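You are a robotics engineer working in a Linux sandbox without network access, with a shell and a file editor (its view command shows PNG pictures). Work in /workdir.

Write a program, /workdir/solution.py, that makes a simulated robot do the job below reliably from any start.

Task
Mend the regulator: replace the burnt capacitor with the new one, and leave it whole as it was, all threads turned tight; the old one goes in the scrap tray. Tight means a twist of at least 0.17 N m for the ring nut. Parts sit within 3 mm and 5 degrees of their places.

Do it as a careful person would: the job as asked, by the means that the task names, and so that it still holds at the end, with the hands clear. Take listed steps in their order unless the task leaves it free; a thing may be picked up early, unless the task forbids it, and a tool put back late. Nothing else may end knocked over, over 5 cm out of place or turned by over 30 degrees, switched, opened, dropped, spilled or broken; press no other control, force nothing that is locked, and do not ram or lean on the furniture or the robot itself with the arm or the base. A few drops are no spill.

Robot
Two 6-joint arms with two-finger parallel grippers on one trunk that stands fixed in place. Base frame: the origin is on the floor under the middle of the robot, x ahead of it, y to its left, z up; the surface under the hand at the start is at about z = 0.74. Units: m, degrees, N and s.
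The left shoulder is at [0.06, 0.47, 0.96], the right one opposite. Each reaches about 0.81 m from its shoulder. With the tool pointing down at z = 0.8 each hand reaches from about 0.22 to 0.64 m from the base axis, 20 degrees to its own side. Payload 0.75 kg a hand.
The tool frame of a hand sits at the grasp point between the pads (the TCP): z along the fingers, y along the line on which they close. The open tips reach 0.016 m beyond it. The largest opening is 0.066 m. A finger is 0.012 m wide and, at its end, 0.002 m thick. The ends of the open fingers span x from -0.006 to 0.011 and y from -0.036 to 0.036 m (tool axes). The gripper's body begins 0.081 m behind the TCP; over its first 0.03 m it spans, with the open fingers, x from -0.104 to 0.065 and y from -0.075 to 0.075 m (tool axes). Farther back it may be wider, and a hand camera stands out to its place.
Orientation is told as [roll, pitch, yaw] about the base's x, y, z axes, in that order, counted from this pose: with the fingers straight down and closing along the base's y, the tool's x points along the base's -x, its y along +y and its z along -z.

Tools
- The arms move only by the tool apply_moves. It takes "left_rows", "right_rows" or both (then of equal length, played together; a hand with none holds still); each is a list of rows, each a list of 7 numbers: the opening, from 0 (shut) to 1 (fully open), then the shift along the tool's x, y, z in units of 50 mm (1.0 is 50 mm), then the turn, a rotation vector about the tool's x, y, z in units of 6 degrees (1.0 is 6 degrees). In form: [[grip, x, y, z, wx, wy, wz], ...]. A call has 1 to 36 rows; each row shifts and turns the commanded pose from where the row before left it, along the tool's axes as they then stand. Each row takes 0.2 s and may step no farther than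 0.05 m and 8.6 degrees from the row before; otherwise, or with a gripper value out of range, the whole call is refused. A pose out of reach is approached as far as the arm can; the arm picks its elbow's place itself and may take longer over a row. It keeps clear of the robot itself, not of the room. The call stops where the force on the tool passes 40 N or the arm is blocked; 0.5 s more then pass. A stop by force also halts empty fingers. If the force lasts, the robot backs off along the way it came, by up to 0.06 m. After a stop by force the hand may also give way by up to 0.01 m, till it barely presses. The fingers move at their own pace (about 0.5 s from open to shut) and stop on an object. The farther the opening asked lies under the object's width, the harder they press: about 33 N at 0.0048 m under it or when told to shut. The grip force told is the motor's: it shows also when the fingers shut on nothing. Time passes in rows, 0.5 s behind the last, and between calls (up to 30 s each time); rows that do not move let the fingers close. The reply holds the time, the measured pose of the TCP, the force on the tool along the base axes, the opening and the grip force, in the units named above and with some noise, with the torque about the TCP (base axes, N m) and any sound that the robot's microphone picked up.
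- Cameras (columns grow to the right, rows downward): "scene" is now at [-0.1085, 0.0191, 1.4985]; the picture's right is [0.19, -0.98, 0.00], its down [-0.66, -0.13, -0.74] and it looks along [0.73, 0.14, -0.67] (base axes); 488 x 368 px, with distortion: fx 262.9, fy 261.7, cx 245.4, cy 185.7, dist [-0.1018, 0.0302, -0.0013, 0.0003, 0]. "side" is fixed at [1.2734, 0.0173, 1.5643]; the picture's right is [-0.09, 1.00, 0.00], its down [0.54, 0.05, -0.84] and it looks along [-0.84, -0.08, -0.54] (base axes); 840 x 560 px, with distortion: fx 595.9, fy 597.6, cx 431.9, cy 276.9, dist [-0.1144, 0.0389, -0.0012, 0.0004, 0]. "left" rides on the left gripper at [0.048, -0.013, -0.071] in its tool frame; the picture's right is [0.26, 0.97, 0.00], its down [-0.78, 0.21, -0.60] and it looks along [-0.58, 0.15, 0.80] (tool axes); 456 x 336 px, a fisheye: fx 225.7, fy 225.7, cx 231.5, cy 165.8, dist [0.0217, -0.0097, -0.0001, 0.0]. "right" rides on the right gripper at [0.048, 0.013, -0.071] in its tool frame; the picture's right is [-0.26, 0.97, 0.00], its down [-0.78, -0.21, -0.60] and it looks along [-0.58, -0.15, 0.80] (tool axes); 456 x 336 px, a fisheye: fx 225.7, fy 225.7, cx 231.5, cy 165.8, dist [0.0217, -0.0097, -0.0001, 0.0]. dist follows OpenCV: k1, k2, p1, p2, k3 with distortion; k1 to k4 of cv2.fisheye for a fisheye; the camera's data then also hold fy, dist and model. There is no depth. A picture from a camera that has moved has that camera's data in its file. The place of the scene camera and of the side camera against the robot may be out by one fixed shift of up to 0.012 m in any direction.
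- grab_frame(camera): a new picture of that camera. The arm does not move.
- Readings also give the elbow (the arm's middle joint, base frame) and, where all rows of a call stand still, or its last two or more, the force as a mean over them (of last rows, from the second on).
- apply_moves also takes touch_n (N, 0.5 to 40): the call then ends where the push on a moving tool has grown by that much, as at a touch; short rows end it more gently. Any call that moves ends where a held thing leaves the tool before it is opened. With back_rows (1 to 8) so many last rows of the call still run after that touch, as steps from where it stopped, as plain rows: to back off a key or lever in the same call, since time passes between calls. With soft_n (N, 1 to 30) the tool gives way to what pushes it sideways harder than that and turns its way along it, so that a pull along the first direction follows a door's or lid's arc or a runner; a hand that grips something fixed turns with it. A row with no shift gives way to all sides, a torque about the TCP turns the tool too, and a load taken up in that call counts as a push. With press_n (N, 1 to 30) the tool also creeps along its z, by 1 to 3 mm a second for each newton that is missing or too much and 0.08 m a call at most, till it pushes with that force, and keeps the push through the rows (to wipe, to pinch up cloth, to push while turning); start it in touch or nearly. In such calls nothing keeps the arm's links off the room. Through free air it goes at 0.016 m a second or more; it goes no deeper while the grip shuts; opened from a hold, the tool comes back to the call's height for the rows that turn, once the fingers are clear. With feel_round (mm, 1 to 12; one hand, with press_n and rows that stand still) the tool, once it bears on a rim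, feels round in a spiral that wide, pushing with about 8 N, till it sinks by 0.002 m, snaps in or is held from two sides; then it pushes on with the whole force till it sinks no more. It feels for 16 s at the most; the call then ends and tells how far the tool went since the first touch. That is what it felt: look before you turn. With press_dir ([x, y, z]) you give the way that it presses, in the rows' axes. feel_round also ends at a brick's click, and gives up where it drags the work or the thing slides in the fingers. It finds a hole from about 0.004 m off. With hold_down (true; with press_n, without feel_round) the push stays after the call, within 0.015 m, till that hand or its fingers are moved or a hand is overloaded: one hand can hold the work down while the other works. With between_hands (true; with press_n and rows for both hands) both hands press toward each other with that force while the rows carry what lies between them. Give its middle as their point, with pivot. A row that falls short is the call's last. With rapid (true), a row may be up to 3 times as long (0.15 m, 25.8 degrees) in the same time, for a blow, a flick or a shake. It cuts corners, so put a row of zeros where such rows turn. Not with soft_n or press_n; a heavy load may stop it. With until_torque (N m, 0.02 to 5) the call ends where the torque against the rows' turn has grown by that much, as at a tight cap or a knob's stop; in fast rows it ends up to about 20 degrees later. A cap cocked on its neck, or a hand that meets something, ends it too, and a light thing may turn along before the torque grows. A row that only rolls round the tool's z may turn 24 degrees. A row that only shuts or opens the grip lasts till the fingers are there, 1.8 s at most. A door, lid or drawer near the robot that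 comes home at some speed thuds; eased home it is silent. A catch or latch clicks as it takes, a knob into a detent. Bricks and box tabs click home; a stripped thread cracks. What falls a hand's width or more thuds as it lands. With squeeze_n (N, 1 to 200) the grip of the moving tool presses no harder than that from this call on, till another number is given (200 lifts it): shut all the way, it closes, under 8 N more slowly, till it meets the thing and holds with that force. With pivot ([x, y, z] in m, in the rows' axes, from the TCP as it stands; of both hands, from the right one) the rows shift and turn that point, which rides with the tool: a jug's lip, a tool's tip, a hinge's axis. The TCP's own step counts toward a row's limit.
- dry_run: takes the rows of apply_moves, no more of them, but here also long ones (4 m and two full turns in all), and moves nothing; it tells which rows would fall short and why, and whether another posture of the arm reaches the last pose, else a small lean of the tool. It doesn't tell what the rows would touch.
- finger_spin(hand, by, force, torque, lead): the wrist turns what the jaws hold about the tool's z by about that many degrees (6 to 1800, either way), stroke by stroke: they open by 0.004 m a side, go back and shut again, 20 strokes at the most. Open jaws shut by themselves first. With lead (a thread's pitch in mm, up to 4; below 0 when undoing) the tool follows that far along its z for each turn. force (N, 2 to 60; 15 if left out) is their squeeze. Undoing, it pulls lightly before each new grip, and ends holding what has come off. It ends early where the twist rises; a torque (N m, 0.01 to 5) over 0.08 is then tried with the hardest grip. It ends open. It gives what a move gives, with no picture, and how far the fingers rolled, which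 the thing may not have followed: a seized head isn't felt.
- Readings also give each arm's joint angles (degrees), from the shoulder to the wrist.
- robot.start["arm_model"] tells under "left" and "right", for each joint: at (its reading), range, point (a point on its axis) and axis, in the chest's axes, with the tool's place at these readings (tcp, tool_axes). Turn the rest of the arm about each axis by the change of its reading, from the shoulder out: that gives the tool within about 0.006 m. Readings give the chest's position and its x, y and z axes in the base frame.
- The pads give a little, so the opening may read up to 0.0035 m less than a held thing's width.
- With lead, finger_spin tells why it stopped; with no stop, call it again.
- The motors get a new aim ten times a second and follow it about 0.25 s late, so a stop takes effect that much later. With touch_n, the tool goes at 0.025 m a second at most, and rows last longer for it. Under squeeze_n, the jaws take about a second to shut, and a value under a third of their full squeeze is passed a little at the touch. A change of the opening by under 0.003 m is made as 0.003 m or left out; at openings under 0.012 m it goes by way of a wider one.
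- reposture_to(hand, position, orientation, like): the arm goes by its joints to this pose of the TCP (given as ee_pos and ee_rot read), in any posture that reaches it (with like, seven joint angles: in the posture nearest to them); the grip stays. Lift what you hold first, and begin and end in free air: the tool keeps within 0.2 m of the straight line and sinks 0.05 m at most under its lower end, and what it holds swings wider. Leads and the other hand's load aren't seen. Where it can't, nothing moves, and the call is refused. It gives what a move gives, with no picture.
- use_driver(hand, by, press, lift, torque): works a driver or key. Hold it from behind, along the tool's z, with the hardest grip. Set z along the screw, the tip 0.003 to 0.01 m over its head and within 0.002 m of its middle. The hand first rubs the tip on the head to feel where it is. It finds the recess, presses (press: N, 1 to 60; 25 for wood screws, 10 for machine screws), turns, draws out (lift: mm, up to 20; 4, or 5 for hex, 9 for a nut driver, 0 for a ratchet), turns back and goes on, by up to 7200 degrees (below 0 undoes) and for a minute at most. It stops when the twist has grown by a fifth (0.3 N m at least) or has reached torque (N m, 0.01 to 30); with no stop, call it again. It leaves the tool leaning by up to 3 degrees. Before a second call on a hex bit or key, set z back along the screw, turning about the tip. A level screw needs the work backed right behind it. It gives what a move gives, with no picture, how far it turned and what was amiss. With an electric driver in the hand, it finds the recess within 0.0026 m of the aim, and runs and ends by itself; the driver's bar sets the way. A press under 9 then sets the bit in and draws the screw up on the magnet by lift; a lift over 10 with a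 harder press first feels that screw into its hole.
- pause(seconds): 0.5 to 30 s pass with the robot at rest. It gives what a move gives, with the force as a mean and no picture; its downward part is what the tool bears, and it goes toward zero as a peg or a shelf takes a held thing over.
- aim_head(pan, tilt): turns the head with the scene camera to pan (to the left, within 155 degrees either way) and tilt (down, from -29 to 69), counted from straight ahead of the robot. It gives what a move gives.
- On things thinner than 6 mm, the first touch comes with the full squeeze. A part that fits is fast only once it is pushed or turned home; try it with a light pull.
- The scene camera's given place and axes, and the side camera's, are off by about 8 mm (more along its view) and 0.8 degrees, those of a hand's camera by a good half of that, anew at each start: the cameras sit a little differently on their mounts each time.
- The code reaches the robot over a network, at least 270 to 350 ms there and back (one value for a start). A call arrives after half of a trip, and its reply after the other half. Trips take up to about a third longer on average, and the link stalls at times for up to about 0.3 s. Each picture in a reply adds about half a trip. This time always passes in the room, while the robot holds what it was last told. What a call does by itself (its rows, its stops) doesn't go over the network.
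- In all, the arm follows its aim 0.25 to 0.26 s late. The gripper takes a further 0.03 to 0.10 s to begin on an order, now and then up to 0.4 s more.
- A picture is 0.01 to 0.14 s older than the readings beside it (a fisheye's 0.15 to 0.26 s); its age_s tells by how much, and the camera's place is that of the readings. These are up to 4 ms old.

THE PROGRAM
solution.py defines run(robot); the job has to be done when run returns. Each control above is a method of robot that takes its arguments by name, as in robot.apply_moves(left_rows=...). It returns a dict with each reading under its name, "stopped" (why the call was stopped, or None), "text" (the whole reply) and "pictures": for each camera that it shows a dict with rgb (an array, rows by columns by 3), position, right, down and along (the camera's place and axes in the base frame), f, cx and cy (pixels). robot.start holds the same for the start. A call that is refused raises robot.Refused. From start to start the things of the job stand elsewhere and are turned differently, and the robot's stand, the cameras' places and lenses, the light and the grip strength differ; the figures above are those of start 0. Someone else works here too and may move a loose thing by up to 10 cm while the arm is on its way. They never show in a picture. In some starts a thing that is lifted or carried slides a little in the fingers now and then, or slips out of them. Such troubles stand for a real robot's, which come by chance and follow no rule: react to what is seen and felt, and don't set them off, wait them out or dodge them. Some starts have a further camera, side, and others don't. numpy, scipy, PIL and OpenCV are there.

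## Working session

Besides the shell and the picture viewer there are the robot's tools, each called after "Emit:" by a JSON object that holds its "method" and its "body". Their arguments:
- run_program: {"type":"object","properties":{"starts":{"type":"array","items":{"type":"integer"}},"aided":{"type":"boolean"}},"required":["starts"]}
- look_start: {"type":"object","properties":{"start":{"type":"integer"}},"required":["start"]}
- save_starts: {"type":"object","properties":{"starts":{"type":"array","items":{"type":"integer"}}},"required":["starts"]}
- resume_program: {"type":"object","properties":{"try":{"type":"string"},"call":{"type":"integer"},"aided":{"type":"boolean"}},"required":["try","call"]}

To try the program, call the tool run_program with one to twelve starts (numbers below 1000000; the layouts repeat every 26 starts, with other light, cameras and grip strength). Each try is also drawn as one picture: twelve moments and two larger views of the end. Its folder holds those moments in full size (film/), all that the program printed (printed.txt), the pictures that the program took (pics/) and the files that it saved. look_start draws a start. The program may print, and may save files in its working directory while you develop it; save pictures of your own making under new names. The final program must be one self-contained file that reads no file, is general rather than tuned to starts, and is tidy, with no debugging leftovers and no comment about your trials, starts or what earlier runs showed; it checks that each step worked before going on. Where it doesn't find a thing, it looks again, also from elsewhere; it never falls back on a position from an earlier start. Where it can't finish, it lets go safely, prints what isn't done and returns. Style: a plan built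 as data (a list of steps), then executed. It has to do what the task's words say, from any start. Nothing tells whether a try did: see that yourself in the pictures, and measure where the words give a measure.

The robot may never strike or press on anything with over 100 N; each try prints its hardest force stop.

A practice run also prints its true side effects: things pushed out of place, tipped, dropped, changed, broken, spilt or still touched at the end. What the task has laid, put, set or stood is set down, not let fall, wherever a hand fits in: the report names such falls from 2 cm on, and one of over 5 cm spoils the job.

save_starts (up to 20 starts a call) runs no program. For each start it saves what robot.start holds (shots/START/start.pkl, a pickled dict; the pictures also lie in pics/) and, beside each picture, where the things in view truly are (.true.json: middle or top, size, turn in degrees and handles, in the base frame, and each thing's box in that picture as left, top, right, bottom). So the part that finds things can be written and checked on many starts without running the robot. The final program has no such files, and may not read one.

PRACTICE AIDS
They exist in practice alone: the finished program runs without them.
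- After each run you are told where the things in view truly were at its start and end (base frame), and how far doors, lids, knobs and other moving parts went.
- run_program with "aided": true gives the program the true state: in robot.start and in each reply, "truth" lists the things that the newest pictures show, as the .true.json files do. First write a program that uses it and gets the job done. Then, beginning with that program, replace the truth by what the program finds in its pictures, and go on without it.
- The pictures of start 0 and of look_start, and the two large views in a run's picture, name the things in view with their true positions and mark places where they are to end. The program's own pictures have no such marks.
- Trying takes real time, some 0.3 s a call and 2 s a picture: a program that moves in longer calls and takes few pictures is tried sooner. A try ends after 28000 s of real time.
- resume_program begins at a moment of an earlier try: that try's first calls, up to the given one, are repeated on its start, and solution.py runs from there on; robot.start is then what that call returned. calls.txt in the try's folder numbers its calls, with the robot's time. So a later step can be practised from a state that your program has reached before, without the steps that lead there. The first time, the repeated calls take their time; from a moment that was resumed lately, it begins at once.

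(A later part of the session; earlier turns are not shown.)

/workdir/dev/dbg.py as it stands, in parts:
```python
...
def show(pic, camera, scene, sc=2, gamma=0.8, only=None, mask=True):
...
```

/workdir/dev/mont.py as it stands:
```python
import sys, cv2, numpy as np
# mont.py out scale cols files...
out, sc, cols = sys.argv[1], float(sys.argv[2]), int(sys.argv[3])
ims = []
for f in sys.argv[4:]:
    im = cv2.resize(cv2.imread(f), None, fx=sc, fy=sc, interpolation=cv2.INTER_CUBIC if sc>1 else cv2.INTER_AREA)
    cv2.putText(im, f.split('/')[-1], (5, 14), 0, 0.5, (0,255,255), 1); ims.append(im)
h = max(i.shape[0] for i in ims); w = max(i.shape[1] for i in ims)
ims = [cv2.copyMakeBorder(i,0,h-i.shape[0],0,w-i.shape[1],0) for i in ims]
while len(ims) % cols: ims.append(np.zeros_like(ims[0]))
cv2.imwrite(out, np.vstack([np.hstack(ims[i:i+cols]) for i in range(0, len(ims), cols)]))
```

```bash
cd /workdir; cut -c1-220 runs/019_start0/dbg.txt | grep -v grab_f
```

```text
#252 apply_ t=417.2 R4 [307.3  -7.1 774.4][ -0.7  34.6 -86.2] F[-1.2 -3.8  3.6] T[ 5 31 10] w34.7 g33   
#253 apply_ t=418.8 R4 [306.6  -8.  777.2][ -0.2  34.8 -85.7] F[ 8.6 10.4 -8.8] T[-6 22 29] w34.7 g33   
#254 apply_ t=420.4 R4 [308.7  -6.5 778.9][  0.1  34.9 -85.6] F[-2.6 -2.6 -3.9] T[  4 -14 -22] w34.7 g33   
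#255 apply_ t=422.1 R4 [307.   -5.8 779.6][  0.1  35.2 -85.1] F[ 0.8  1.9 -1.5] T[  5 -27 -17] w34.7 g33   
#256 apply_ t=423.7 R4 [305.2  -9.5 774. ][ -0.5  34.6 -85.7] F[-4.8 -4.9  3.6] T[  3 -17 -21] w34.7 g34   
#257 apply_ t=441.3 R3 [302.  -16.4 771.4][  0.5  37.8 -82.9] F[ 6.8 14.6  7.7] T[28 38 13] w34.7 g34 press_n=8 feel_round=4 press_dir=[-0.6  0.   0.8]  ['the right tool went since the first touch: [-0.0034, -0.0094, -0.
   TRUTH COVER 362.0 -258.0 740.0 y-90 t0 ; NEW CAPACITOR 301.0 -6.0 749.0 y-84 t3 ; RING NUT 277.0 -225.0 740.0 y-103 t0 ; SPEED KNOB 277.0 -174.0 740.0 y-91 t0 ; BURNT CAPACITOR 441.0 -28.0 768.0 y-85 t90 ; BASE 304.0 
#259 apply_ t=443.4 R4 [301.8 -16.8 771.4][  0.5  37.7 -82.9] F[ 5.9 10.6  9.8] T[34 32 -9] w34.7 g32   
#260 apply_ t=444.6 R1 [304.8 -19.2 771. ][ -0.1  37.5 -84.4] F[3.4 8.5 8.4] T[ 28  46 -27] w49.5 g0   
#261 apply_ t=446.8 R7 [304.3 -24.2 802.8][  1.4  36.8 -81.4] F[ 6.5  8.9 -9. ] T[  3 -17 -24] w49.9 g0   
   TRUTH COVER 362.0 -258.0 740.0 y-90 t0 ; NEW CAPACITOR 300.0 -9.0 750.0 y-84 t13 ; RING NUT 277.0 -225.0 740.0 y-103 t0 ; SPEED KNOB 277.0 -174.0 740.0 y-91 t0 ; BURNT CAPACITOR 441.0 -28.0 768.0 y-85 t90 ; BASE 302.0
   truth cover 362 -258 740 y-90 t0 | new capacitor 300 -9 750 y-84 t13 | ring nut 277 -225 740 y-103 t0 | speed knob 277 -174 740 y-91 t0 | burnt capacitor 441 -28 768 y-85 t90 | base 302 -28 740 y-84 t0
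   look right true-read [-0.1 -0.   0.9  0.2  3.1 -1.6] scores [6. 4.] ['[301.6 -27.5 740. ][ -0.   -0.  -83.9]']
#264 apply_ t=449.5 R4 [299.4 -11.9 807.1][ -0.1  35.  -84.2] F[-3.1 -5.5  4.4] T[-10   9  17] w0.0 g26   
#265 apply_ t=451.6 R6 [299.3 -11.2 798.4][ -0.3  34.9 -84.1] F[-5.  -6.5  5.1] T[-10  21  27] w0.0 g26   
#266 apply_ t=453.8 R7 [299.2 -11.2 795.6][ -0.2  35.1 -84. ] F[ 0.9 -0.7  4.1] T[ 2 18  1] w0.0 g26   
   TRUTH COVER 362.0 -258.0 740.0 y-90 t0 ; NEW CAPACITOR 300.0 -10.0 747.0 y-84 t52 ; RING NUT 277.0 -225.0 740.0 y-103 t0 ; SPEED KNOB 277.0 -174.0 740.0 y-91 t0 ; BURNT CAPACITOR 441.0 -28.0 768.0 y-85 t90 ; BASE 302.
#268 apply_ t=456.7 R8 [295.  -15.3 787.2][ -1.   33.9 -84.5] F[-1.6 -2.9  4.7] T[ 7 25 -2] w0.0 g26   
   TRUTH COVER 362.0 -258.0 740.0 y-90 t0 ; NEW CAPACITOR 300.0 -11.0 749.0 y-84 t61 ; RING NUT 277.0 -225.0 740.0 y-103 t0 ; SPEED KNOB 277.0 -174.0 740.0 y-91 t0 ; BURNT CAPACITOR 441.0 -28.0 768.0 y-85 t90 ; BASE 302.
#270 apply_ t=459.9 R9 [298.  -12.6 785. ][ -0.7  35.  -84.6] F[-1.3  0.5 15.8] T[17 34  6] w0.0 g26   
   TRUTH COVER 362.0 -258.0 740.0 y-90 t0 ; NEW CAPACITOR 300.0 -10.0 747.0 y-84 t54 ; RING NUT 277.0 -225.0 740.0 y-103 t0 ; SPEED KNOB 277.0 -174.0 740.0 y-91 t0 ; BURNT CAPACITOR 441.0 -28.0 768.0 y-85 t90 ; BASE 302.
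#272 apply_ t=463.2 R10 [298.3 -12.1 784.5][ -0.1  34.8 -83.8] F[-3.1 -0.9 16.5] T[ 26   0 -26] w0.0 g26   
   TRUTH COVER 362.0 -258.0 740.0 y-90 t0 ; NEW CAPACITOR 300.0 -10.0 747.0 y-84 t54 ; RING NUT 277.0 -225.0 740.0 y-103 t0 ; SPEED KNOB 277.0 -174.0 740.0 y-91 t0 ; BURNT CAPACITOR 441.0 -28.0 768.0 y-85 t90 ; BASE 302.
#274 apply_ t=466.9 R12 [298.3 -11.3 784. ][ -0.1  34.9 -84.2] F[-0.1  3.2 26.1] T[21 46 13] w0.0 g25   
   TRUTH COVER 362.0 -258.0 740.0 y-90 t0 ; NEW CAPACITOR 300.0 -10.0 747.0 y-84 t54 ; RING NUT 277.0 -225.0 740.0 y-103 t0 ; SPEED KNOB 277.0 -174.0 740.0 y-91 t0 ; BURNT CAPACITOR 441.0 -28.0 768.0 y-85 t90 ; BASE 302.
#276 apply_ t=470.6 R12 [298.  -11.5 783.9][  0.3  35.1 -83. ] F[ 5.6  8.8 29.2] T[10 28 29] w0.0 g26   
   TRUTH COVER 362.0 -258.0 740.0 y-90 t0 ; NEW CAPACITOR 300.0 -10.0 747.0 y-84 t54 ; RING NUT 277.0 -225.0 740.0 y-103 t0 ; SPEED KNOB 277.0 -174.0 740.0 y-91 t0 ; BURNT CAPACITOR 441.0 -28.0 768.0 y-85 t90 ; BASE 302.
#278 apply_ t=473.8 R9 [300.3 -15.5 825.8][  1.2  34.7 -82. ] F[ 0.1  2.3 -8. ] T[ 11 -15 -25] w0.0 g26   
   TRUTH COVER 362.0 -258.0 740.0 y-90 t0 ; NEW CAPACITOR 299.0 -10.0 747.0 y-84 t57 ; RING NUT 277.0 -225.0 740.0 y-103 t0 ; SPEED KNOB 277.0 -174.0 740.0 y-91 t0 ; BURNT CAPACITOR 441.0 -28.0 768.0 y-85 t90 ; BASE 302.
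== checkpoint 279 seated
```

```bash
cd /workdir; grep -A1 "#257" runs/019_start0/dbg.txt | cut -c1-700; grep TRUTH runs/019_start0/dbg.txt | head -2 | cut -c200-; ls runs/019_start0/pics | head -40; grep -h "truth" runs/018_start0/dbg.txt | sed 's/.*new cap/new cap/; s/| ring.*| base/| base/' | head -20
```

```text
#257 apply_ t=441.3 R3 [302.  -16.4 771.4][  0.5  37.8 -82.9] F[ 6.8 14.6  7.7] T[28 38 13] w34.7 g34 press_n=8 feel_round=4 press_dir=[-0.6  0.   0.8]  ['the right tool went since the first touch: [-0.0034, -0.0094, -0.0007]']
#258 grab_f t=None camera=left  
-85 t90 ; BASE 304.0 -26.0 740.0 y-84 t0
y-85 t90 ; BASE 302.0 -28.0 740.0 y-84 t0
305_left.json
305_left.png
313_left.json
313_left.png
317_left.json
317_left.png
318_right.json
318_right.png
322_left.json
322_left.png
324_left.json
324_left.png
326_left.json
326_left.png
328_left.json
328_left.png
331_left.json
331_left.png
333_left.json
333_left.png
335_left.json
335_left.png
new capacitor 307 4 749 y-85 t4 | base 309 -17 740 y-85 t0
new capacitor 307 4 749 y-85 t2 | base 309 -17 740 y-85 t0
new capacitor 307 4 749 y-85 t1 | base 309 -17 740 y-85 t0
new capacitor 307 4 749 y-86 t2 | base 308 -18 740 y-85 t0
new capacitor 307 3 749 y-86 t2 | base 308 -18 740 y-85 t0
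new capacitor 307 3 749 y-86 t1 | base 308 -19 740 y-85 t0
new capacitor 307 3 749 y-85 t2 | base 308 -18 740 y-85 t0
new capacitor 309 4 774 y-85 t3 | base 308 -18 740 y-85 t0
new capacitor 309 4 774 y-85 t3 | base 308 -18 740 y-85 t0
new capacitor 305 2 751 y-85 t1 | base 308 -18 740 y-85 t0
new capacitor 306 2 749 y-86 t2 | base 308 -19 740 y-86 t0
new capacitor 306 2 749 y-86 t2 | base 308 -19 740 y-86 t0
new capacitor 306 3 749 y-86 t2 | base 308 -19 740 y-86 t0
new capacitor 306 3 749 y-86 t2 | base 308 -18 740 y-86 t0
new capacitor 303 0 750 y-84 t2 | base 306 -21 740 y-84 t0
new capacitor 304 0 774 y-84 t2 | base 306 -21 740 y-84 t0
new capacitor 304 0 774 y-84 t2 | base 306 -21 740 y-84 t0
```

```bash
cd /workdir; python3 dev/mont.py v/a.png 2 2 runs/019_start0/pics/313_left.png runs/019_start0/pics/317_left.png runs/019_start0/pics/318_right.png runs/019_start0/l_263_look.png 2>/dev/null; python3 - <<'E'
import cv2,numpy as np
fs=['runs/019_start0/pics/313_left.png','runs/019_start0/pics/317_left.png','runs/019_start0/pics/318_right.png','runs/019_start0/pics/335_left.png']
ims=[cv2.resize(((cv2.imread(f)/255.)**0.6*255).astype(np.uint8),None,fx=2,fy=2,interpolation=cv2.INTER_CUBIC) for f in fs]
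cv2.imwrite('v/a.png',np.vstack([np.hstack(ims[:2]),np.hstack(ims[2:])]))
E
```

```text
(no output)
```

View /workdir/v/a.png

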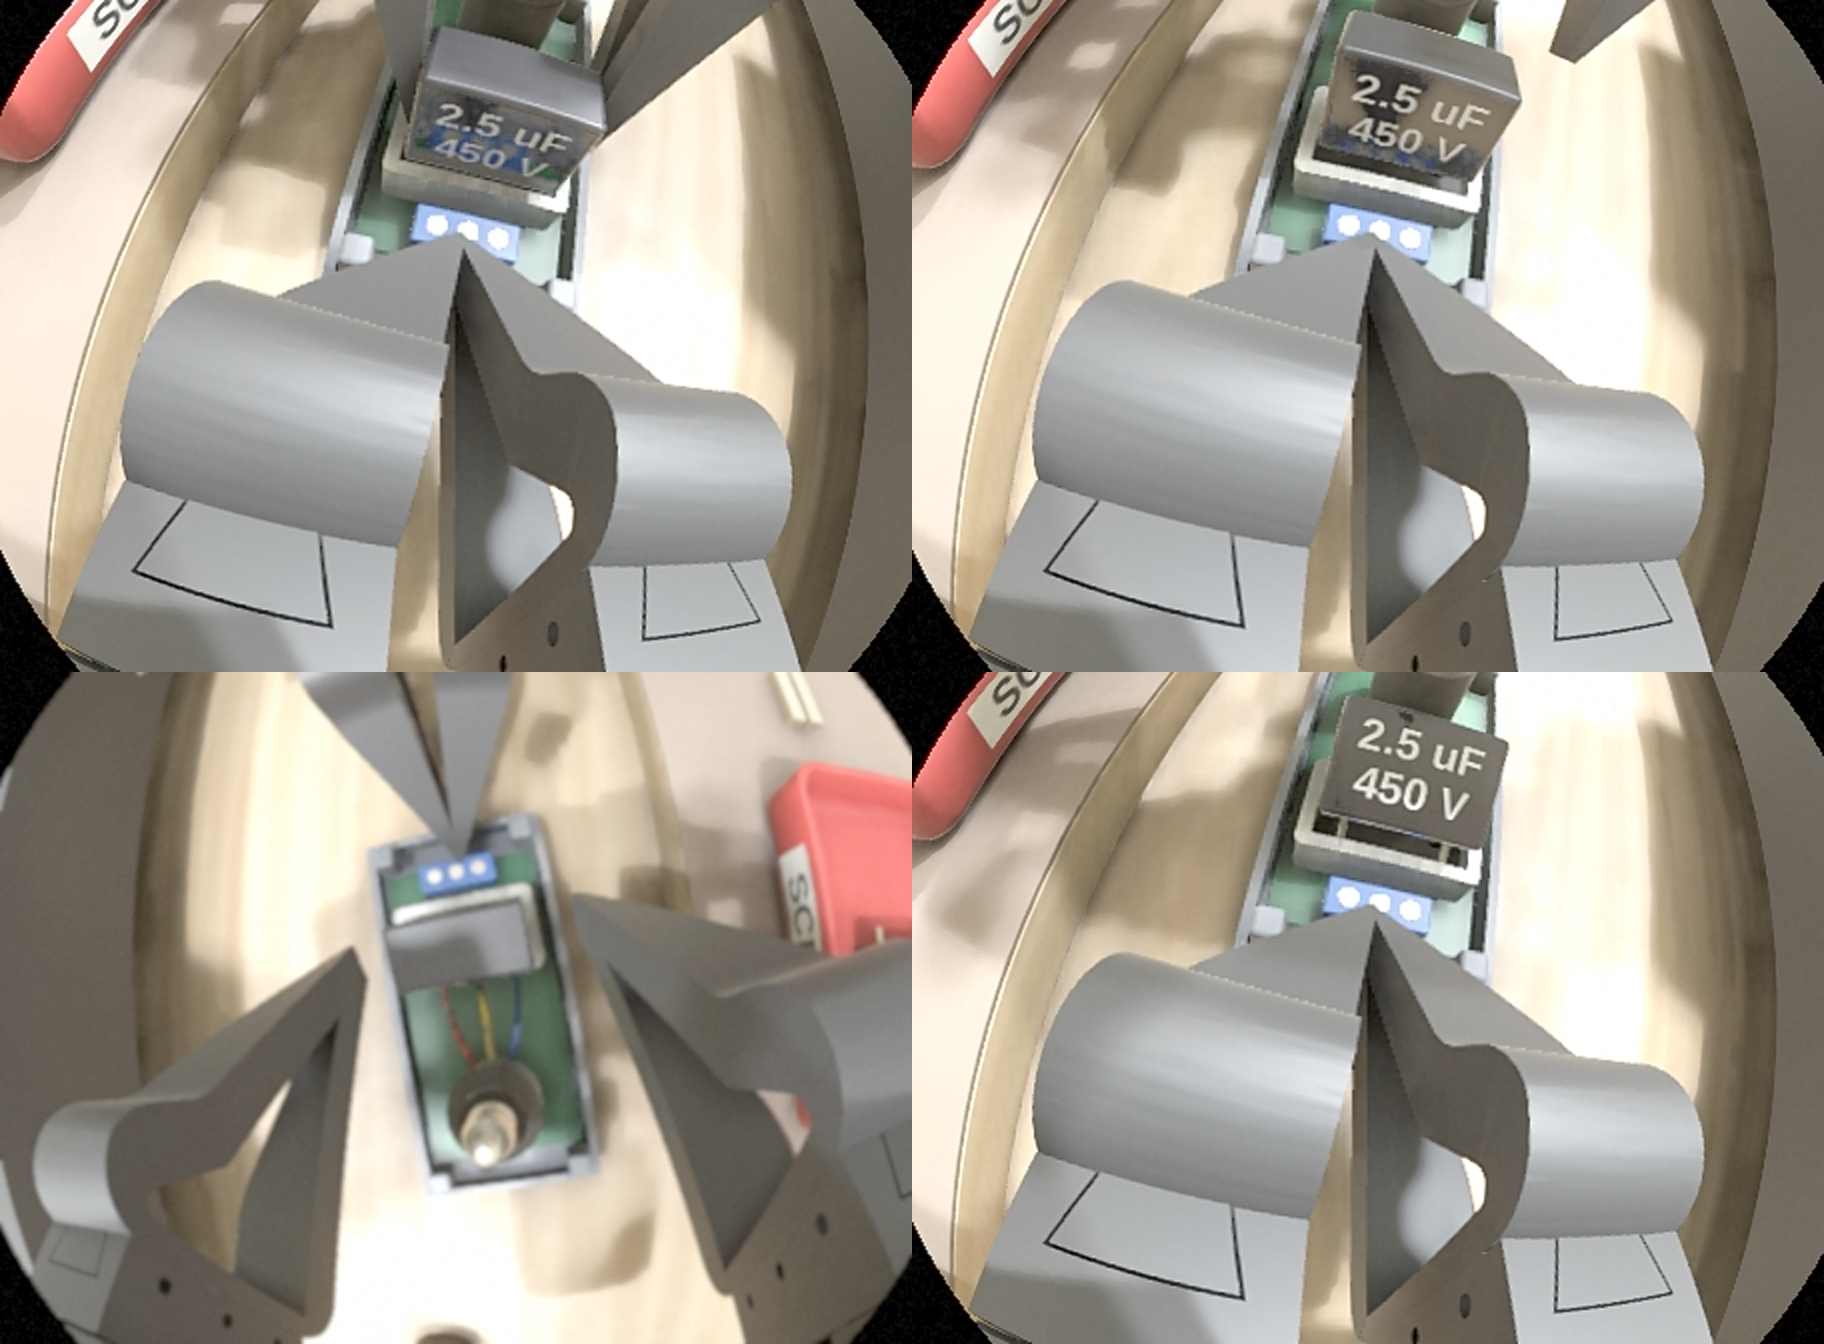

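```bash
cd /workdir; ls runs/0{09,10,11,12,13,14,15,16,17}_start0/p_*.pkl | tr '\n' ' '; cat dev/bundle.py | head -20
```

```text
runs/009_start0/p_003_look.pkl runs/009_start0/p_006_look.pkl runs/009_start0/p_014_held.pkl runs/009_start0/p_024_look.pkl runs/009_start0/p_026_look.pkl runs/009_start0/p_029_look.pkl runs/009_start0/p_031_hold.pkl runs/009_start0/p_033_look.pkl runs/010_start0/p_033_look.pkl runs/010_start0/p_039_look.pkl runs/010_start0/p_045_knob.pkl runs/011_start0/p_033_look.pkl runs/011_start0/p_038_look.pkl runs/011_start0/p_045_knob.pkl runs/011_start0/p_051_pulled.pkl runs/011_start0/p_053_off.pkl runs/011_start0/p_054_off.pkl runs/012_start0/p_058_knobdown.pkl runs/012_start0/p_064_look.pkl runs/012_start0/p_066_look.pkl runs/012_start0/p_069_nutpre.pkl runs/012_start0/p_071_spin.pkl runs/012_start0/p_073_spin.pkl runs/013_start0/p_074_spin.pkl runs/013_start0/p_081_spin.pkl runs/013_start0/p_088_spin.pkl runs/013_start0/p_095_spin.pkl runs/013_start0/p_101_spin.pkl runs/013_start0/p_107_spin.pkl runs/013_start0/p_114_spin.pkl runs/013_start0/p_121_spin.pkl runs/013_start0/p_127_spin.pkl runs/013_start0/p_133_spin.pkl runs/013_start0/p_139_spin.pkl runs/013_start0/p_146_spin.pkl runs/013_start0/p_153_spin.pkl runs/013_start0/p_159_spin.pkl runs/014_start0/p_163_nutheld.pkl runs/014_start0/p_164_nutoff.pkl runs/014_start0/p_169_nutdown.pkl runs/014_start0/p_173_look.pkl runs/014_start0/p_178_look.pkl runs/014_start0/p_186_c5.pkl runs/014_start0/p_188_c70.pkl runs/014_start0/p_189_c70.pkl runs/014_start0/p_194_coverdown.pkl runs/014_start0/p_196_in.pkl runs/014_start0/p_198_in.pkl runs/014_start0/p_200_in.pkl runs/014_start0/p_202_in.pkl runs/014_start0/p_204_in.pkl runs/015_start0/p_196_in.pkl runs/015_start0/p_198_in.pkl runs/015_start0/p_202_hold.pkl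 runs/015_start0/p_204_in.pkl runs/015_start0/p_208_in.pkl runs/015_start0/p_214_capgrip.pkl runs/015_start0/p_217_pulled.pkl runs/015_start0/p_219_off.pkl runs/015_start0/p_220_off.pkl runs/015_start0/p_225_scrap.pkl runs/015_start0/p_228_empty.pkl runs/015_start0/p_230_empty.pkl runs/015_start0/p_232_empty.pkl runs/015_start0/p_234_empty.pkl runs/015_start0/p_237_empty.pkl runs/015_start0/p_239_empty.pkl runs/015_start0/p_241_empty.pkl runs/016_start0/p_229_look.pkl runs/016_start0/p_231_look.pkl runs/016_start0/p_239_look.pkl runs/016_start0/p_241_look.pkl runs/016_start0/p_245_look.pkl runs/016_start0/p_250_look.pkl runs/016_start0/p_252_look.pkl runs/016_start0/p_259_look.pkl runs/016_start0/p_261_look.pkl runs/016_start0/p_268_look.pkl runs/016_start0/p_270_look.pkl runs/016_start0/p_277_look.pkl runs/016_start0/p_279_look.pkl runs/016_start0/p_284_look.pkl runs/016_start0/p_289_look.pkl runs/017_start0/p_247_look.pkl runs/017_start0/p_251_hold.pkl runs/017_start0/p_258_in.pkl runs/017_start0/p_260_out.pkl runs/017_start0/p_261_look.pkl runs/017_start0/p_268_in.pkl runs/017_start0/p_270_out.pkl runs/017_start0/p_271_look.pkl runs/017_start0/p_277_in.pkl runs/017_start0/p_279_out.pkl runs/017_start0/p_280_look.pkl runs/017_start0/p_285_in.pkl runs/017_start0/p_287_out.pkl runs/017_start0/p_288_look.pkl def bundle(views, shapes, free, iters=6, reaches=(4,3,3,2,2,2)):
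    """views: (pic, camera in the thing's axes); free: list of (shape index, attr, index, prior mm)"""
    cams=[c for _,c in views]; n=len(free)
    def get(k):
        i,a,j=free[k][:3]; v=getattr(shapes[i],a); return v if j is None else v[j]
    start=np.array([get(k) for k in range(n)])
    for reach in reaches:
        A=np.diag(np.r_[[(f[3]*MM)**-2 for f in free],np.tile(spread(10,4)**-2,len(views))]); b=np.zeros(len(A)); b[:n]=np.diag(A)[:n]*(start-np.array([get(k) for k in range(n)])); sc={}
        for v,(pic,_) in enumerate(views):
            cam=cams[v]
            for i,s in enumerate(shapes):
                P,D,ch=outline(pic,cam,[s],np.eye(4),[(shapes,np.eye(4))]+BACK)
                if not len(P): continue
                uv,t,nr=image_edges(pic,inv(cam),P,D); tg,like=match_edges(pic,uv,t,nr,ch,reach); miss=((tg-uv)*nr).sum(1)
                g=np.stack([((pic.project(apply(inv(cam),P+1e-5*e))-uv)*nr).sum(1)/1e-5 for e in np.eye(3)],1)
                J=np.zeros((len(P),len(A))); J[:,n+6*v:n+6*v+6]=-np.c_[g,np.cross(P-cam[:3,3],g)]
                for k,(ii,a,j,_) in enumerate(free):
                    if ii!=i: continue
                    if a in('lo','hi'): J[:,k]=g[:,j]*(abs(P[:,j]-get(k))<1e-7)
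                    elif a=='z': J[:,k]=g[:,2]*(abs(P[:,2]-get(k))<1e-7)
```

```bash
cd /workdir; cat > dev/show.py <<'E'
import sys,pickle,cv2,numpy as np
# show.py scale cols gamma files...
sc,cols,g=float(sys.argv[1]),int(sys.argv[2]),float(sys.argv[3]); ims=[]
for f in sys.argv[4:]:
    crop=None
    if ':' in f: f,c=f.split(':'); crop=list(map(int,c.split(',')))
    im=pickle.load(open(f,'rb'))[0]['rgb'][:,:,::-1] if f.endswith('pkl') else cv2.imread(f)
    if crop: im=im[crop[1]:crop[3],crop[0]:crop[2]]
    im=cv2.resize(((np.asarray(im)/255.)**g*255).astype(np.uint8),None,fx=sc,fy=sc,interpolation=cv2.INTER_CUBIC if sc>1 else cv2.INTER_AREA)
    cv2.putText(im,'/'.join(f.split('/')[-2:]),(5,14),0,0.5,(0,255,255),1); ims.append(im)
h=max(i.shape[0] for i in ims); w=max(i.shape[1] for i in ims)
ims=[cv2.copyMakeBorder(i,0,h-i.shape[0],0,w-i.shape[1],0) for i in ims]
while len(ims)%cols: ims.append(np.zeros_like(ims[0]))
cv2.imwrite('/workdir/v/a.png',np.vstack([np.hstack(ims[i:i+cols]) for i in range(0,len(ims),cols)]))
E
python3 dev/show.py 1.4 3 0.8 runs/011_start0/p_033_look.pkl runs/011_start0/p_038_look.pkl runs/011_start0/p_053_off.pkl runs/012_start0/p_058_knobdown.pkl runs/012_start0/p_066_look.pkl runs/014_start0/p_164_nutoff.pkl runs/014_start0/p_169_nutdown.pkl runs/014_start0/p_188_c70.pkl runs/016_start0/p_231_look.pkl
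```

```text
(no output)
```

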